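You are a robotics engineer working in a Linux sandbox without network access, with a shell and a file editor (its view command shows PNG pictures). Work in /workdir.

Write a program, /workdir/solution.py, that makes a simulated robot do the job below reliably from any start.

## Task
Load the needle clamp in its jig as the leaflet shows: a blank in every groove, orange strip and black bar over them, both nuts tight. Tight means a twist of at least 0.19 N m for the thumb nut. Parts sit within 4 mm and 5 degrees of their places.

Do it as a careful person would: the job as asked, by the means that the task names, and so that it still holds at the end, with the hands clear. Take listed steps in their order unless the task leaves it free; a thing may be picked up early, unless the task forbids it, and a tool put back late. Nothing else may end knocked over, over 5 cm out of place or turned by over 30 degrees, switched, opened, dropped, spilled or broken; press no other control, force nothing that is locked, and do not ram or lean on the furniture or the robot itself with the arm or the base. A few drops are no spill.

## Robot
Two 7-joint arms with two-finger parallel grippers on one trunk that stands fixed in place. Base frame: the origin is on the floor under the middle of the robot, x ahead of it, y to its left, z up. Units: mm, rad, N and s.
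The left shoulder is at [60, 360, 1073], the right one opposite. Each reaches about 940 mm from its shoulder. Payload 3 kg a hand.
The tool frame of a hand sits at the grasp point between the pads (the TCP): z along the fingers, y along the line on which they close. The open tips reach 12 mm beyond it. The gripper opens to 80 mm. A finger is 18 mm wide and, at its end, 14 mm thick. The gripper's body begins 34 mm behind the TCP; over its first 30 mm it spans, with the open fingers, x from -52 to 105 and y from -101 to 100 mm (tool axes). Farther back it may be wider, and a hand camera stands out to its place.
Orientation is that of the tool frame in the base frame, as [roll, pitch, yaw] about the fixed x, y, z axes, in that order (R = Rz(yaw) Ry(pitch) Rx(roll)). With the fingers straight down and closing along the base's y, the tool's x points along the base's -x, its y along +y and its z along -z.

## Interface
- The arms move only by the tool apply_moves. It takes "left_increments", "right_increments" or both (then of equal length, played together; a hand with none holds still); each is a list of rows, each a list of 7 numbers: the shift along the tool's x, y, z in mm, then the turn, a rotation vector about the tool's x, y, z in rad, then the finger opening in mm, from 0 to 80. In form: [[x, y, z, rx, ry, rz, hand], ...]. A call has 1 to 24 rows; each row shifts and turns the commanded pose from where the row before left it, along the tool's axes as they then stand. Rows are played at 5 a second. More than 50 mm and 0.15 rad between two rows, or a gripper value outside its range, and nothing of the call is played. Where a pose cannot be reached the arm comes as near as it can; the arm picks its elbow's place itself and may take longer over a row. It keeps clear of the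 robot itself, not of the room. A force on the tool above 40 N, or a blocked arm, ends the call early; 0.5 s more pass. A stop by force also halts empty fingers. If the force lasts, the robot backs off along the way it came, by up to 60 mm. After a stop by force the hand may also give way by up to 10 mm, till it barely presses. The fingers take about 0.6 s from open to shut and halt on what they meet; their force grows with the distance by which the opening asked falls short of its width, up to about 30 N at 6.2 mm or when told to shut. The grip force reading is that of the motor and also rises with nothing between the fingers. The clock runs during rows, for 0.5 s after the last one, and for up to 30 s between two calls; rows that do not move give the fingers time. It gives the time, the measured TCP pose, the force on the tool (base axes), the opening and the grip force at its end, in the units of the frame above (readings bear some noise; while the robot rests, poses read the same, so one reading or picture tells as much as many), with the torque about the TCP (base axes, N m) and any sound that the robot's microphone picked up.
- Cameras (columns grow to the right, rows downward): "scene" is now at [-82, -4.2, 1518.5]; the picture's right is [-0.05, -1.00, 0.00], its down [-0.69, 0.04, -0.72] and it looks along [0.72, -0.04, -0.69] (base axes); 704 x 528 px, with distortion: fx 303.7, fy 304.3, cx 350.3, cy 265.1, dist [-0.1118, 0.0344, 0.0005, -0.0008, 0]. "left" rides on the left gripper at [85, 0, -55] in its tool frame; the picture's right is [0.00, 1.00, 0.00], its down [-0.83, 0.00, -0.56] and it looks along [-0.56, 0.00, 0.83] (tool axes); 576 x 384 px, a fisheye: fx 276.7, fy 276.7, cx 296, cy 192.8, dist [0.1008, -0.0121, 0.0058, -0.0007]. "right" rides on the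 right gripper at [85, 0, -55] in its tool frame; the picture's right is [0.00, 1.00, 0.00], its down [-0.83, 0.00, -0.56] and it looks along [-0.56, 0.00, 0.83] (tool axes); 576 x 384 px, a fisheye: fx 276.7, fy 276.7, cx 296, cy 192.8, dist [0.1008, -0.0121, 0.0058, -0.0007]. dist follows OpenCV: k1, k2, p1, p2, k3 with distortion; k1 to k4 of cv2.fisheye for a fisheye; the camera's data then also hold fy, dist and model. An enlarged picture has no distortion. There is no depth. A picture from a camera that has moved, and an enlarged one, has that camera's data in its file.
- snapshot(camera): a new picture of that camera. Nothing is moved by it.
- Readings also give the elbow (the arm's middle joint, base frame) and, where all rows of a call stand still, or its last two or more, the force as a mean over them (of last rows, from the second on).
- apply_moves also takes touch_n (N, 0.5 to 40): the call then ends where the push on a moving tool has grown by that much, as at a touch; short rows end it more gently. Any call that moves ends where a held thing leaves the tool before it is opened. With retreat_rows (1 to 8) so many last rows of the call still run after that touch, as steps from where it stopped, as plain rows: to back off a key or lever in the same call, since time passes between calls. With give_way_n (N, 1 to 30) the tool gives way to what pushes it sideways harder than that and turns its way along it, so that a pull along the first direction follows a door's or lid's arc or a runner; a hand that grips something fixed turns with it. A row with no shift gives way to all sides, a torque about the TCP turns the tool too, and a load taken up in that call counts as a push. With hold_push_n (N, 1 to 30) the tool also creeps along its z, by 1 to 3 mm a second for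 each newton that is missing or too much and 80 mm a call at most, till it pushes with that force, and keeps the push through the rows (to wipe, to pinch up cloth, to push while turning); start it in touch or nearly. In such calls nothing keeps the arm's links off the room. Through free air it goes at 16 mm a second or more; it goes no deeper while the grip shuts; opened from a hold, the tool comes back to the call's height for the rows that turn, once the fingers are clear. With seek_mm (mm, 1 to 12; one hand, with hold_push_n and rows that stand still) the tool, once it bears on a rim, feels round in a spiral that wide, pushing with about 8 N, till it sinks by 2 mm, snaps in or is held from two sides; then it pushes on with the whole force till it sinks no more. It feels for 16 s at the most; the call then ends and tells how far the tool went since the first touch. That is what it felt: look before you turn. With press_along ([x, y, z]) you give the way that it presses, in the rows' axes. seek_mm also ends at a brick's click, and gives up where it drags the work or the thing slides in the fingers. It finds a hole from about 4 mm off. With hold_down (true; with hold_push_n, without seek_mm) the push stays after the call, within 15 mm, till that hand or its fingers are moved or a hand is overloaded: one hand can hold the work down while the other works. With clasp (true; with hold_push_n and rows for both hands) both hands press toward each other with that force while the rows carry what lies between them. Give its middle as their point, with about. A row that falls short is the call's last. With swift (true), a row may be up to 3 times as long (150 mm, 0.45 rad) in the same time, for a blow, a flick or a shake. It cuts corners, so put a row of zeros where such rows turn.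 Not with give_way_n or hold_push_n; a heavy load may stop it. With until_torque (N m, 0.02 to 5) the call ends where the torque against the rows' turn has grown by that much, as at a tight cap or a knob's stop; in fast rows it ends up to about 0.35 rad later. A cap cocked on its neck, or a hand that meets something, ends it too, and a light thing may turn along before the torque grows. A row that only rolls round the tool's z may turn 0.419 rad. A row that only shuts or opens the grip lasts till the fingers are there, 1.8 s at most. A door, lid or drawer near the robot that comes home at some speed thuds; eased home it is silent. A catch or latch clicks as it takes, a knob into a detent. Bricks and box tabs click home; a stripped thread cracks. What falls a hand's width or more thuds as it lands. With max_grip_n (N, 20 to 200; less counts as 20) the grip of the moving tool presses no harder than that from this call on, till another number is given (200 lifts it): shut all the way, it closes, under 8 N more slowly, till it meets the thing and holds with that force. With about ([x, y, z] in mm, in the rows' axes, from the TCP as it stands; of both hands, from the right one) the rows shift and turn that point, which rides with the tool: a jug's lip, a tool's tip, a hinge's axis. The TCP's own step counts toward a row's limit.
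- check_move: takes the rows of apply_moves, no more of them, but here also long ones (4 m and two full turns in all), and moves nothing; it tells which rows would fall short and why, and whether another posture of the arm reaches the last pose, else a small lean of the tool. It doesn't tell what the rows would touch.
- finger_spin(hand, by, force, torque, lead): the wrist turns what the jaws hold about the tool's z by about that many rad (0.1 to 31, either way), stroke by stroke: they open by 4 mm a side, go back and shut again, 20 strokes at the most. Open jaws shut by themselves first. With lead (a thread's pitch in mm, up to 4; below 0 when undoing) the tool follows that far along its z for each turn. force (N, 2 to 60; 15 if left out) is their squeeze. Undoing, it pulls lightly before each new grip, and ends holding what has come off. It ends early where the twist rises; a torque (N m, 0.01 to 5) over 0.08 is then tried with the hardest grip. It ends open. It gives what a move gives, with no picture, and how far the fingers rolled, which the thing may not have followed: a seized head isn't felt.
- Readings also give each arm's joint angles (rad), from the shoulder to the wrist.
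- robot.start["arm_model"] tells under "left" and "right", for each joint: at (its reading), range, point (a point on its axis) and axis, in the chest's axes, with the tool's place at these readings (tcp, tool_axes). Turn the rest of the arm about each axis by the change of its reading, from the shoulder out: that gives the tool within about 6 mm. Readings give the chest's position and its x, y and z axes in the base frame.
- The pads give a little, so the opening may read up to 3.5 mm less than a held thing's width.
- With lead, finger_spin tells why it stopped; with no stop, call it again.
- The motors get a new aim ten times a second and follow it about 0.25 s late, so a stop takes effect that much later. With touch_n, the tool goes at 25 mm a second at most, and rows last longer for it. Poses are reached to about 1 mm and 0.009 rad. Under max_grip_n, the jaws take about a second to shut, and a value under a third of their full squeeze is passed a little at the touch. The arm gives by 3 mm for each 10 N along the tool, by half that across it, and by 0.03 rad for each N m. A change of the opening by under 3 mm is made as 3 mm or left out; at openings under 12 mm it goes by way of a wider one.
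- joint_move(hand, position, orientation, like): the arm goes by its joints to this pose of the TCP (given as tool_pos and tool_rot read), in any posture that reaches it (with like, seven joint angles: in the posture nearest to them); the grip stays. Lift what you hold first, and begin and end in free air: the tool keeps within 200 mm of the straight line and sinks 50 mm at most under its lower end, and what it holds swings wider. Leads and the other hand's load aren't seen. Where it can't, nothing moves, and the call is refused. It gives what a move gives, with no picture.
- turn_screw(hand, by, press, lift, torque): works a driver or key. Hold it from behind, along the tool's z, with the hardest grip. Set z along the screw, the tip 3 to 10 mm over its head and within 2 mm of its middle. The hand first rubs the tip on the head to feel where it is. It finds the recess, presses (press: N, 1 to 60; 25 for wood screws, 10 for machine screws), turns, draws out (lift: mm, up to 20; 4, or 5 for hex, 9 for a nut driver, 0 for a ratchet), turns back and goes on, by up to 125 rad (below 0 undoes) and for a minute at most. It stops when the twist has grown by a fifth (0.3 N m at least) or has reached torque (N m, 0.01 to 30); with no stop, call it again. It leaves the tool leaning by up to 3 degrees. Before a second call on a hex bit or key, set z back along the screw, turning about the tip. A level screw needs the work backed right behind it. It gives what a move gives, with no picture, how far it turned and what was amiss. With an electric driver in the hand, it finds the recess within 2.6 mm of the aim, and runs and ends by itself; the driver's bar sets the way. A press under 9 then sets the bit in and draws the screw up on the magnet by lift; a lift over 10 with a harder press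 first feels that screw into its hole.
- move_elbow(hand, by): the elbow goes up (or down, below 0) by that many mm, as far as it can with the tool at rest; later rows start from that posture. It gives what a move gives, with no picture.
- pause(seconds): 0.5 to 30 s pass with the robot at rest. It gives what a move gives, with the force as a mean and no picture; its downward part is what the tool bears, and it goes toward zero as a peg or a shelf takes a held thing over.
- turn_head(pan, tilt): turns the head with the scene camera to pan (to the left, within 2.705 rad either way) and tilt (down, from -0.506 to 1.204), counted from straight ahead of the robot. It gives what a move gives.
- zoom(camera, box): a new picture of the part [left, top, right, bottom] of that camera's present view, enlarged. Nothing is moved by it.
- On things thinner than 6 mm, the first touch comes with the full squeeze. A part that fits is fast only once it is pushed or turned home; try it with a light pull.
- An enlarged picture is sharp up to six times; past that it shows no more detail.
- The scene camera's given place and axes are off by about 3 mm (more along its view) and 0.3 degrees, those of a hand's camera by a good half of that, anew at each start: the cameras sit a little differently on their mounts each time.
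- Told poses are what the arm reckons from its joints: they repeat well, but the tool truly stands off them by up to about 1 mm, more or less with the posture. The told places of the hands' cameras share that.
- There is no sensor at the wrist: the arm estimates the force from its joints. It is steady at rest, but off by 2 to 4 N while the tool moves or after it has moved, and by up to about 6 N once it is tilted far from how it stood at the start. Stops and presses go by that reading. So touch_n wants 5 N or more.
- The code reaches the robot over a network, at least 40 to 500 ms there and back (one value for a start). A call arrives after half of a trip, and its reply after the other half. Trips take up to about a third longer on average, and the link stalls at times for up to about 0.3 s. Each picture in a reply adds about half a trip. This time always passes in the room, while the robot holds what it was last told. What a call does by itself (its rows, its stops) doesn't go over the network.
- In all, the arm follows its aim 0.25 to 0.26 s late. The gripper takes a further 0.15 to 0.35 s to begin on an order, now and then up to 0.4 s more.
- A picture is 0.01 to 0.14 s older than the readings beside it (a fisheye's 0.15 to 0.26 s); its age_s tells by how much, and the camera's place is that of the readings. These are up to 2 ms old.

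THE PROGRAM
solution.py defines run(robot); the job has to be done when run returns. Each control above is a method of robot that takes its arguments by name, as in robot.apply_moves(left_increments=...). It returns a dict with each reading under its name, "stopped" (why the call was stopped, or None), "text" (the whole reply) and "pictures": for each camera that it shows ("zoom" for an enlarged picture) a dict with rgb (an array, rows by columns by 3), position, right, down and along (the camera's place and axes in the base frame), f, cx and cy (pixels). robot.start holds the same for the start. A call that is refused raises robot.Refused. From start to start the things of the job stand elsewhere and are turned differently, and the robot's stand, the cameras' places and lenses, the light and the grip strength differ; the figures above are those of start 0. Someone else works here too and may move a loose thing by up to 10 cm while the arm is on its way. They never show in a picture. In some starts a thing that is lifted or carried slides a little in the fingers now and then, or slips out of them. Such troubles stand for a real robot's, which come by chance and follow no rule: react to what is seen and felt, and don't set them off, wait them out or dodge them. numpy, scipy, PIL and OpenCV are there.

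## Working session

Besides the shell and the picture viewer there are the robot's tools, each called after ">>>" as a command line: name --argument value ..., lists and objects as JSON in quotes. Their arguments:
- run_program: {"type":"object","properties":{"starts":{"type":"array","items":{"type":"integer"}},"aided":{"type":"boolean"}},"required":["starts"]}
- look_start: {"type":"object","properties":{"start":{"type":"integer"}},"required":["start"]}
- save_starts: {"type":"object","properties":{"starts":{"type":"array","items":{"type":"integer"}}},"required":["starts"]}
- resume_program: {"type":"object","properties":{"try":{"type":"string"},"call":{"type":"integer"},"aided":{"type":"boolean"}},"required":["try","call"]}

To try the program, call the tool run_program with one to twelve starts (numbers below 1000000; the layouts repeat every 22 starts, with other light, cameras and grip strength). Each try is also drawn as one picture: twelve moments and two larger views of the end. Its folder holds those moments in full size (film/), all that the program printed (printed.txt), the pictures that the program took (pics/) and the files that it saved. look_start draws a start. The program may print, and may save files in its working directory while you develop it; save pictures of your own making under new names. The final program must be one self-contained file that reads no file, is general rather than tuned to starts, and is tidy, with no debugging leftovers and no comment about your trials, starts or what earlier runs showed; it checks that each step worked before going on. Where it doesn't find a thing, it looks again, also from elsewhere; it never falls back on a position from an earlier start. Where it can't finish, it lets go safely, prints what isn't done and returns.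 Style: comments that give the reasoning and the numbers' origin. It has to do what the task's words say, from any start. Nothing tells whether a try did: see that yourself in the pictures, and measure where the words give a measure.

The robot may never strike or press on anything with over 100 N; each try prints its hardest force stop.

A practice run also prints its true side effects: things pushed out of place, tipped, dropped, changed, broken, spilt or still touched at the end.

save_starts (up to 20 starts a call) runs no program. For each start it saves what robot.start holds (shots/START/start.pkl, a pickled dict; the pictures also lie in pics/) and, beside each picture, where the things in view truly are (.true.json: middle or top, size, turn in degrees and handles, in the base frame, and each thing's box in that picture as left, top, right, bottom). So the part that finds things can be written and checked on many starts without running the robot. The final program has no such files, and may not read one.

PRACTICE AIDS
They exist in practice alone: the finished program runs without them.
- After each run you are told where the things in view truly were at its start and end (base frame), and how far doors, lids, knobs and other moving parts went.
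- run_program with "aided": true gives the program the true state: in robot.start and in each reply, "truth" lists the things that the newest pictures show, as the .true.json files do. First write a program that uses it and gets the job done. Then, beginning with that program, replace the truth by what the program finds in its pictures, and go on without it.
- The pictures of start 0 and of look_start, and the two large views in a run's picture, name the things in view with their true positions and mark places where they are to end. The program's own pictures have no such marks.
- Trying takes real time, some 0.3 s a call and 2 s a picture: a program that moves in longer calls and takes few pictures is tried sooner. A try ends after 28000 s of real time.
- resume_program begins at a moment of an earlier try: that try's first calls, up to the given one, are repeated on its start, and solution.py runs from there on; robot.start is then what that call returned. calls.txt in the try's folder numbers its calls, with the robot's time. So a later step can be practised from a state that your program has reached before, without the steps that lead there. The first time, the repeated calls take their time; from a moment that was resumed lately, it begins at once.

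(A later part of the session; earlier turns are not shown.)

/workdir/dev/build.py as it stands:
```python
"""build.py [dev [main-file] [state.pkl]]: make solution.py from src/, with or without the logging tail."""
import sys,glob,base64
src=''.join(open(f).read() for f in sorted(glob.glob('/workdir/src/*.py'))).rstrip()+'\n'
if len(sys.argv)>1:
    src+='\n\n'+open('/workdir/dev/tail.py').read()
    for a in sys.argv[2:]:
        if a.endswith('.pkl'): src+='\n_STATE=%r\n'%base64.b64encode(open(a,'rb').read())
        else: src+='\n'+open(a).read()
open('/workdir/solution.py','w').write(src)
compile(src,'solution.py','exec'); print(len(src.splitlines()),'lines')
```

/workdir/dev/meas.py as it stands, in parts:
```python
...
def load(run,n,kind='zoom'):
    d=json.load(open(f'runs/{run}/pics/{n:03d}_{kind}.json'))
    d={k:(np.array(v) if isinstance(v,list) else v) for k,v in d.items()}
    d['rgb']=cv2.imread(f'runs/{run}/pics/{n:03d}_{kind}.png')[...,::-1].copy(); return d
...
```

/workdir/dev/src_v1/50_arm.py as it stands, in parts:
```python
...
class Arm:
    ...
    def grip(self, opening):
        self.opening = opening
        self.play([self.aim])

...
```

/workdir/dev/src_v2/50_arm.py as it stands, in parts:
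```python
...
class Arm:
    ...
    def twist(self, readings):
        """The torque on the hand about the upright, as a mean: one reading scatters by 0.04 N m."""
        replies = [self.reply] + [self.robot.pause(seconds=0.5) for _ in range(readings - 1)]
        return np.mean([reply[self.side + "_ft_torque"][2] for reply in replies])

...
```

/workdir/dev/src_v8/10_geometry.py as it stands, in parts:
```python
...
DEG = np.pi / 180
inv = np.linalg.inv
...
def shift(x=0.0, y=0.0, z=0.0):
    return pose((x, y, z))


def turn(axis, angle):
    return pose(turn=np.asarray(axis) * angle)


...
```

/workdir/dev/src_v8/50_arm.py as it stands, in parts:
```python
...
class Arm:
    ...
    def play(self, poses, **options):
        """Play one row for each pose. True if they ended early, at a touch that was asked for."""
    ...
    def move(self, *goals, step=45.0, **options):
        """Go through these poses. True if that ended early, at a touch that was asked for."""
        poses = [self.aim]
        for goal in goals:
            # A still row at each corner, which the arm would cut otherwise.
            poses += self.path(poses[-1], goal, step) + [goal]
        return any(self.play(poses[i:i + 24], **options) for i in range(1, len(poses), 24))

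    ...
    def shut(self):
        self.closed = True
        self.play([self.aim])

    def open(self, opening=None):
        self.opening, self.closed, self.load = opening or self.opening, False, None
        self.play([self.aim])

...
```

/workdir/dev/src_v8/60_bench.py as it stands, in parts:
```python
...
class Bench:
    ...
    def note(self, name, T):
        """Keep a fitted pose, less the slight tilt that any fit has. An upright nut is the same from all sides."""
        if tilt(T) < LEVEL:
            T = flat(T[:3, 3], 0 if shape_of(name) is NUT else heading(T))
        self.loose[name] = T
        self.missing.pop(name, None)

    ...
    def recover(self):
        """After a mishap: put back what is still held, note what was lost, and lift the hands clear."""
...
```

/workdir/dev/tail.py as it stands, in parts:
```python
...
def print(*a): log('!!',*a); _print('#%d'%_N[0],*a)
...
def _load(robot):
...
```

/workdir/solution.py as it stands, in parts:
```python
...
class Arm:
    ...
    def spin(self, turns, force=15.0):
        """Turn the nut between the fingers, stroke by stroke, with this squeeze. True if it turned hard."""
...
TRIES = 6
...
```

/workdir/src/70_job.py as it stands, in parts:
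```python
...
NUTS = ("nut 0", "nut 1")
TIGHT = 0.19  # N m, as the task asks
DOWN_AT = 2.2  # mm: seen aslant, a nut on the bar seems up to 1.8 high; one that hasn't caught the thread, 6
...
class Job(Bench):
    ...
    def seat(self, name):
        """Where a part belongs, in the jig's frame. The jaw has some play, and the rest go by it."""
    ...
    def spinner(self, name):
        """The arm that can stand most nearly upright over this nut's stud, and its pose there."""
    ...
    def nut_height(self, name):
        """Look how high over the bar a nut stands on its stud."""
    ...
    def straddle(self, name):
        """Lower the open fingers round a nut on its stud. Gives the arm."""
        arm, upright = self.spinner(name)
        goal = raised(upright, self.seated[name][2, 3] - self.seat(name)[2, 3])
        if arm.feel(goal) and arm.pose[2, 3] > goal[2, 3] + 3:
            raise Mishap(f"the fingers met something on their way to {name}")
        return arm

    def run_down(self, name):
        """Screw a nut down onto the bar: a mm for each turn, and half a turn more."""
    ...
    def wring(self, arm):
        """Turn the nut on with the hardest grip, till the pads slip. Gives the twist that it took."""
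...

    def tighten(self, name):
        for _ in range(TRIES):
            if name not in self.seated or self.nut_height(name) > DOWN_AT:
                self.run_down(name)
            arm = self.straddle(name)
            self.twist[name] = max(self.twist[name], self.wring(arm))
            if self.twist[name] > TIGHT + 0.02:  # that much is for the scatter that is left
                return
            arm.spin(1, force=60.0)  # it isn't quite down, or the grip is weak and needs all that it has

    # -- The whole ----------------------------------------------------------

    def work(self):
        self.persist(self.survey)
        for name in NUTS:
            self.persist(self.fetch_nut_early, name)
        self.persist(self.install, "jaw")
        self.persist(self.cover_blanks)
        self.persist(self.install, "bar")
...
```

```bash
cd /workdir && ls dev/*.py | tr '\n' ' '; echo; grep -l -i "wring\|twists\|finger_spin" dev/m_*.py | while read f; do echo "== $f $(wc -l < $f)"; head -c 420 $f; echo; done; ls runs/045_start37/*.pkl | tail -6; ls runs/045_start19/*.pkl | tail -4
```

```text
dev/build.py dev/dv.py dev/ed.py dev/ends.py dev/ev1.py dev/final_044.py dev/ik.py dev/lib0.py dev/m_bl.py dev/m_chaos.py dev/m_chaos2.py dev/m_exp.py dev/m_flats.py dev/m_nut.py dev/m_nut2.py dev/m_rake.py dev/m_rake2.py dev/m_rake3.py dev/m_res.py dev/m_res2.py dev/m_scan.py dev/m_survey.py dev/m_tq.py dev/meas.py dev/mont.py dev/nutset.py dev/off.py dev/t1.py dev/t10.py dev/t11.py dev/t12.py dev/t13.py dev/t14.py dev/t15.py dev/t2.py dev/t20.py dev/t21.py dev/t3.py dev/t4.py dev/t5.py dev/t6.py dev/t7.py dev/t8.py dev/t9.py dev/tail.py 
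== dev/m_nut.py 14
def _main(robot):
    job=Job(robot); job.survey()
    for n in('jaw','strip','bar'): job.install(n)
    for n in('nut 0','nut 1'): print(n,job.fetch_nut(n))
    _save(job,'staged')
    arm=job.right
    held=job.take_nut(arm,'nut 0',[tips_at(grasp((0,0,0),0),3.5,38)])
    print(_show(held))
    job.over_stud(arm,0,held)
    _save(job,'onstud')
    for k in range(3):
        r=robot.finger_spin(hand='right',by=31,lea
== dev/m_nut2.py 13
def _main(robot):
    job=_load(robot); arm=job.right; arm.aim=arm.pose; arm.opening=38; _N[0]=111
    job.loose.pop('nut 0',None)
    arm.rise(40); job.park(arm)
    arm,up=job.spinner(1); print(arm.side,_show(up))
    held=job.take_nut(arm,'nut 1',[tips_at(grasp((0,0,0),0),3.5,38)])
    job.start_nut(arm,1,held,up)
    _save(job,'onstud')
    for k in range(4):
        r=robot.finger_spin(hand='left',by=31,lead=1.0
runs/045_start37/state_260_run_down_nut0.pkl
runs/045_start37/state_284_fetch_nut_nut1.pkl
runs/045_start37/state_284_install_bar.pkl
runs/045_start37/state_284_run_down_nut1.pkl
runs/045_start37/state_311_tighten_nut1.pkl
runs/045_start37/state_362_tighten_nut0.pkl
runs/045_start19/state_286_install_bar.pkl
runs/045_start19/state_286_run_down_nut1.pkl
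runs/045_start19/state_313_tighten_nut1.pkl
runs/045_start19/state_364_tighten_nut0.pkl
```

```bash
cd /workdir && cat dev/m_tq.py; echo ======; cat dev/m_res.py; echo ======; cat dev/m_exp.py | head -30; python - <<'E'
import json,glob
f=glob.glob('/workdir/shots/*/pics/*.true.json')[0]
t=json.load(open(f)); t=t['things'] if isinstance(t,dict) else t
print([x for x in t if 'nut' in x['name']][:1])
E
```

```text
def _main(robot):
    def yaw():
        r=robot.snapshot(camera='left'); t=r['truth']; t=t['things'] if isinstance(t,dict) else t
        return [(x['yaw'],x['centre'][2]) for x in t if 'nut' in x['name'] and x['centre'][1]>0]
    def rep(tag,r,y=True):
        note(tag,'hand %.1f'%(r['left_tool_rot'][2]/DEG),'z',r['left_tool_pos'][2],'tq',r['left_ft_torque'][2],'w',r['left_grip_width'],'g',r['left_gripper_force'],'stop' if r['stopped'] else '',yaw() if y else '')
    r=robot.pause(seconds=0.5); z=r['left_tool_pos'][2]
    r=robot.apply_moves(left_increments=[[0,0,z-797.5,0,0,0,39],[0,0,0,0,0,0,39]]); rep('down',r)
    r=robot.apply_moves(left_increments=[[0,0,0,0,0,0,0]]); rep('shut',r,False)
    for i in range(8):
        r=robot.apply_moves(left_increments=[[0,0,0,0,0,-0.05,0]]*(1 if i<3 else 3)); rep('undo',r,i in(2,3,5,7))
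    for i in range(22):
        r=robot.apply_moves(left_increments=[[0,0,0,0,0,0.04,0]]*2); rep('tight',r,i%2==1)
    r=robot.apply_moves(left_increments=[[0,0,0,0,0,0,39]]); rep('open',r)
======
def _main(robot):
    job=_load(robot)
    def work():
        for step, names in ((job.fetch_nut, NUTS), (job.run_down, NUTS), (job.tighten, NUTS[::-1])):
            for name in names: job.persist(step, name)
        job.persist(job.inspect_grooves, job.right)
    for stage in (work, functools.partial(job.persist, job.stand_back)):
        try: stage()
        except Stuck as stuck: print(f"Stopped: {stuck}.")
    print(job.undone(),job.twist)
======
def _main(robot):
    job=Job(robot); arm=job.right; job.table=740
    job.park(job.left)
    arm.move(pointing((780,-220,930),0,(0.5,0)))
    arm.move(pointing((880,-220,880),0,(0.6,0)))
    robot.zoom(camera='right',box=[170,135,295,260])
    robot.zoom(camera='right',box=[185,150,281,246])
[{'name': 'thumb nut', 'centre': [845.0, -298.0, 746.0], 'size': [26.0, 26.0, 13.0], 'yaw': -90.0, 'tilt': 0, 'foot_top_z': [740.0, 753.0], 'box': [420, 231, 428, 238]}]
```

```bash
cd /workdir && cat > dev/m_tq2.py <<'E'
def _main(robot):
    job=_load(robot)
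    def yaw(name):
        arm=job.spinner(name)[0]
        t=robot.snapshot(camera=arm.side)['truth']; t=t['things'] if isinstance(t,dict) else t
        y=(job.jig@job.seat(name))[1,3]
        return [x['yaw'] for x in t if 'nut' in x['name'] and abs(x['centre'][1]-y)<30]
    def centred(name):
        job.nut_height(name); return job.straddle(name)
    def roll(arm,axis_at,deg,step,**o):
        c=shift(*axis_at); n=int(round(abs(deg)/step)); a=arm.aim
        ps=[c@turn(Z,-np.sign(deg)*step*DEG*k)@inv(c)@a for k in range(1,n+1)]
        for i in range(0,n,24): arm.play(ps[i:i+24],**o)
    def way(name,dx=0,dy=0,dz=0,step=6,deg=72,push=0,**o):
        arm=centred(name); at=arm.aim[:3,3].copy()
        arm.move(arm.aim@turn(Z,-36*DEG)@shift(dx,0,-dz)); arm.shut()
        if dy or push: arm.play([arm.aim@shift(push,dy,0)])
        roll(arm,at,deg,step,**o); r=arm.reply
        info='w%.1f F%s'%(arm.width,np.round(r[arm.side+'_contact_force']))
        if dy or push: arm.play([arm.aim@shift(-push,-dy,0)])
        arm.open(); return info
    def fast(name,swift):
        arm=centred(name); arm.move(arm.aim@turn(Z,-48*DEG)); arm.shut()
        arm.play([arm.aim@turn(Z,0.41*k) for k in range(1,5)],**({'swift':True} if swift else {})); arm.open()
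    def fs(name,tq):
        arm=centred(name)
        arm.reply=robot.finger_spin(hand=arm.side,by=4.0,force=60.0,torque=tq); arm.aim,arm.closed=arm.pose,False
        return arm.reply['stopped']
    for name in NUTS[::-1]:
        job.nut_height(name); note(name,'at first',yaw(name))
        ways=[('wring',lambda:'%.2f'%job.wring(centred(name))),('wring',lambda:'%.2f'%job.wring(centred(name))),
              ('6deg',lambda:way(name)),('fast',lambda:fast(name,False)),('spin1',lambda:fs(name,1.0)),
              ('high2',lambda:way(name,dz=2)),('high5',lambda:way(name,dz=5)),
              ('dx4',lambda:way(name,dx=4)),('dx-4',lambda:way(name,dx=-4)),('dx7',lambda:way(name,dx=7)),('dx-7',lambda:way(name,dx=-7)),
              ('dy1.5',lambda:way(name,dy=1.5)),('dy-1.5',lambda:way(name,dy=-1.5))]
        for tag,f in ways:
            try: r=f()
            except (Mishap,robot.Refused) as e: r='!'+str(e)[:80]; job.recover()
            note(tag,r or '',yaw(name))
E
python dev/build.py dev dev/m_tq2.py runs/045_start19/state_313_tighten_nut1.pkl
```

```text
2152 lines
```

>>> resume_program --try "045_start19" --call 313 --aided true

```text
start 19: the program ran to its end; ended at 1591 s after 386 calls; force stops 0; side effects: none; picture: runs/046_start19/film.png
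truly, at the start (base frame, mm): grooved clamp jaw middle [649.0, -310.0, 761.0], turned -82.0 degrees; needle blank middle [695.0, 321.0, 762.0], turned -65.0 degrees; needle blank middle [704.0, 305.0, 762.0], turned -65.0 degrees; needle blank middle [712.0, 289.0, 762.0], turned -65.0 degrees; needle blank middle [718.0, 272.0, 762.0], turned -65.0 degrees; needle blank middle [727.0, 256.0, 762.0], turned -65.0 degrees; needle blank middle [735.0, 240.0, 762.0], turned -65.0 degrees; needle blank middle [741.0, 223.0, 762.0], turned -65.0 degrees; needle blank middle [750.0, 207.0, 762.0], turned -65.0 degrees; needle blank middle [758.0, 192.0, 762.0], turned -65.0 degrees; needle blank middle [764.0, 174.0, 762.0], turned -65.0 degrees; pressure strip middle [745.0, -317.0, 763.0], turned -90.0 degrees; clamp bar middle [805.0, -317.0, 765.0], turned -90.0 degrees; thumb nut middle [869.0, -248.0, 746.0], turned -126.0 degrees; thumb nut middle [909.0, -371.0, 746.0], turned -66.0 degrees; blank pallet middle [730.0, 248.0, 752.0], turned -65.0 degrees
truly, at the end (base frame, mm): grooved clamp jaw middle [816.0, -50.0, 771.0], turned -90.0 degrees; needle blank middle [777.0, -131.0, 764.0], turned -90.0 degrees; needle blank middle [777.0, -113.0, 764.0], turned -90.0 degrees; needle blank middle [777.0, -95.0, 764.0], turned -90.0 degrees; needle blank middle [776.0, -77.0, 764.0], turned -90.0 degrees; needle blank middle [776.0, -59.0, 764.0], turned -90.0 degrees; needle blank middle [777.0, -41.0, 764.0], turned -90.0 degrees; needle blank middle [777.0, -23.0, 764.0], turned -90.0 degrees; needle blank middle [777.0, -5.0, 764.0], turned -90.0 degrees; needle blank middle [777.0, 13.0, 764.0], turned 90.0 degrees; needle blank middle [777.0, 31.0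, 764.0], turned -90.0 degrees; pressure strip middle [808.0, -50.0, 768.0], turned -90.0 degrees; clamp bar middle [807.0, -49.0, 776.0], turned -90.0 degrees; thumb nut middle [807.0, 60.0, 787.0], turned -153.0 degrees; thumb nut middle [807.0, -160.0, 787.0], turned -94.0 degrees; strip rest middle [775.0, -317.0, 750.0], turned -90.0 degrees
#316 nut 1 at first [-147.0]
#368 wring 0.22 [-149.0]
#420 wring 0.23 [-151.0]
#428 6deg w25.4 F[ 2. -6.  0.] [-151.0]
#436 fast  [-151.0]
#441 spin1  [-151.0]
#449 high2 w25.4 F[ 0. -3.  0.] [-152.0]
#457 high5 w25.0 F[ 1. -2.  0.] [-152.0]
#465 dx4 w25.4 F[-1.  0.  2.] [-152.0]
#471 reach
#473 dx-4 !the left hand didn't get where it was sent (it fell short) [-153.0]
#481 dx7 w25.4 F[-3. -1.  0.] [-153.0]
#487 reach
#489 dx-7 !the left hand didn't get where it was sent (it fell short) [-153.0]
#491 dy1.5 !the left hand didn't get where it was sent (it fell short) [-153.0]
#501 dy-1.5 w25.4 F[0. 1. 0.] [-153.0]
#505 nut 0 at first [-87.0]
#557 wring 0.19 [-89.0]
#609 wring 0.24 [-91.0]
#617 6deg w25.4 F[ 2. -4.  1.] [-91.0]
#625 fast  [-91.0]
#630 spin1  [-92.0]
#638 high2 w25.2 F[-2. -4.  1.] [-92.0]
#646 high5 w25.0 F[ 0. -5.  0.] [-92.0]
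#654 dx4 w25.2 F[-0. -5.  0.] [-93.0]
#662 dx-4 w25.4 F[ 0. -3.  2.] [-93.0]
#670 dx7 w24.7 F[-8. -2.  2.] [-93.0]
#676 right stopped in row 10 (right hand): the held thing left the tool; the commanded pose is now the measured one
#679 dx-7 !the right hand didn't get where it was sent (stopped in row 10 (right hand): the [-93.0]
#689 dy1.5 w25.4 F[-0. -5.  0.] [-93.0]
#699 dy-1.5 w25.4 F[ 2. -2.  1.] [-94.0]
```

```bash
cd /workdir && grep -B2 -A1 "touch_n" runs/045_start36/log.txt | grep "^#" | awk '{n=substr($1,2)+0} n>=135 && n<=215' | sed 's/ q \[.*//; s/stopped in row/stop/; s/apply_ //' | grep -E "touch_n|rows1 " | cut -c1-110; echo; for r in runs/04[45]_start*/log.txt runs/039_start*/log.txt; do grep -H "touch_n.*w9\.[0-9].*stopped" $r | sed 's/ q \[.*//; s/stopped in row/stop/; s/apply_ //; s/runs.//; s/.log.txt//; s/{.*}//' | cut -c1-105; done | head -30
```

```text
#137 t297 l rows9 {'touch_n': 7.0} -> [778.5 -57.2 776.9] w1.5 g39 F[0.6 4.1 0.9] 
#138 t299 l rows1  -> [778.4 -57.4 777. ] w7.3 g0 F[1.4 3.7 1.4] 
#144 t312 l rows18 {'touch_n': 7.0} -> [814.9 270.  770.8] w10.3 g0 F[0.6 1.5 2.8] 
#145 t313 l rows1  -> [814.8 270.  770.8] w1.8 g38 F[0.4 1.8 2.3] 
#150 t322 l rows9 {'touch_n': 7.0} -> [775.1 -37.2 773.1] w1.5 g38 F[0.2 3.  1.2] 
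#151 t324 l rows1  -> [775.1 -37.2 773.2] w7.3 g0 F[ 0.1  1.5 -0.3] 
#157 t335 l rows18 {'touch_n': 7.0} -> [822.5 252.2 768.3] w10.1 g0 F[1.6 3.1 0.8] 
#158 t336 l rows1  -> [822.3 252.2 768.1] w1.8 g38 F[1.  2.1 0.7] 
#163 t345 l rows9 {'touch_n': 7.0} -> [771.2 -19.2 772.1] w1.8 g38 F[ 0.3  3.7 -0.1] 
#164 t346 l rows1  -> [771.2 -19.2 772.1] w7.7 g0 F[0.4 3.7 0. ] 
#170 t357 l rows17 {'touch_n': 7.0} -> [833.4 238.1 775.8] w9.2 g0 F[ 0.8  3.7 -1.5] stop 16 (left hand): the 
#192 t424 l rows18 {'touch_n': 7.0} -> [834.8 238.5 768.4] w9.5 g0 F[-0.7  1.8  2.7] stop 18 (left hand): the 
#199 t435 l rows10 {'touch_n': 7.0} -> [773.3   0.1 771.5] w1.8 g37 F[ 0.   2.7 -0.1] 
#200 t436 l rows1  -> [773.2   0.1 771.3] w7.5 g0 F[-0.3  3.3 -0.8] 
#206 t448 l rows18 {'touch_n': 7.0} -> [852.3 229.1 770.9] w10.6 g0 F[1.8 1.3 0.3] 
#207 t449 l rows1  -> [852.4 229.1 771.1] w1.8 g38 F[-0.9  1.1 -0.8] 
#212 t458 l rows10 {'touch_n': 7.0} -> [779.   14.4 776.3] w1.8 g38 F[0.1 1.7 0.3] 
#213 t460 l rows1  -> [778.9  14.4 777.2] w7.5 g0 F[-0.3  3.4  0.4] 

045_start36:#170 t357 l rows17  -> [833.4 238.1 775.8] w9.2 g0 F[ 0.8  3.7 -1.5] stop 16 (left hand): the
045_start36:#192 t424 l rows18  -> [834.8 238.5 768.4] w9.5 g0 F[-0.7  1.8  2.7] stop 18 (left hand): the
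039_start201:#188 t409 l rows17  -> [709.5 181.6 776.7] w9.1 g0 F[ 0.7 -1.6 -0.4] stop 15 (left hand): th
039_start203:#170 t362 l rows17  -> [685.6 244.3 769. ] w9.6 g0 F[-0.1  0.2  2.9] stop 17 (left hand): th
```

```bash
cd /workdir && python - <<'E'
p='src/70_job.py'; s=open(p).read()
old=s[s.index("    def tighten(self, name):"):s.index("    # -- The whole ---")]
new='''    def tighten(self, name):
        """Wring a nut till it is tight with a margin. Each go turns it on by some 2 degrees, even with a weak grip."""
        for goes in range(1, TRIES + 1):
            if name not in self.seated or self.nut_height(name) > DOWN_AT:
                self.run_down(name)
            arm = self.straddle(name)
            self.twist[name] = max(self.twist[name], self.wring(arm))
            # The twist may read 0.1 N m too high. One go has to show twice that to spare, further ones less.
            if self.twist[name] > TIGHT + 0.2 / goes:
                return
            if self.twist[name] < TIGHT:
                arm.spin(1, force=60.0)  # it isn't quite down

'''
open(p,'w').write(s.replace(old,new))
E
awk 'length>120' src/*.py; python dev/build.py && diff dev/final_044.py solution.py
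```

```text
2022 lines
1705c1705,1706
<         if share < FOUND:
---
>         # Against the pallet its shaded flank may show no edge, but it still gleams between the rails.
>         if share < FOUND and (name == "blank" or gleam(view, T, -35, 35) < GLEAMS):
1974c1975,1976
<         for _ in range(TRIES):
---
>         """Wring a nut till it is tight with a margin. Each go turns it on by some 2 degrees, even with a weak grip."""
>         for goes in range(1, TRIES + 1):
1979c1981,1982
<             if self.twist[name] > TIGHT + 0.02:  # that much is for the scatter that is left
---
>             # The twist may read 0.1 N m too high. One go has to show twice that to spare, further ones less.
>             if self.twist[name] > TIGHT + 0.2 / goes:
1981c1984,1985
<             arm.spin(1, force=60.0)  # it isn't quite down, or the grip is weak and needs all that it has
---
>             if self.twist[name] < TIGHT:
>                 arm.spin(1, force=60.0)  # it isn't quite down
```

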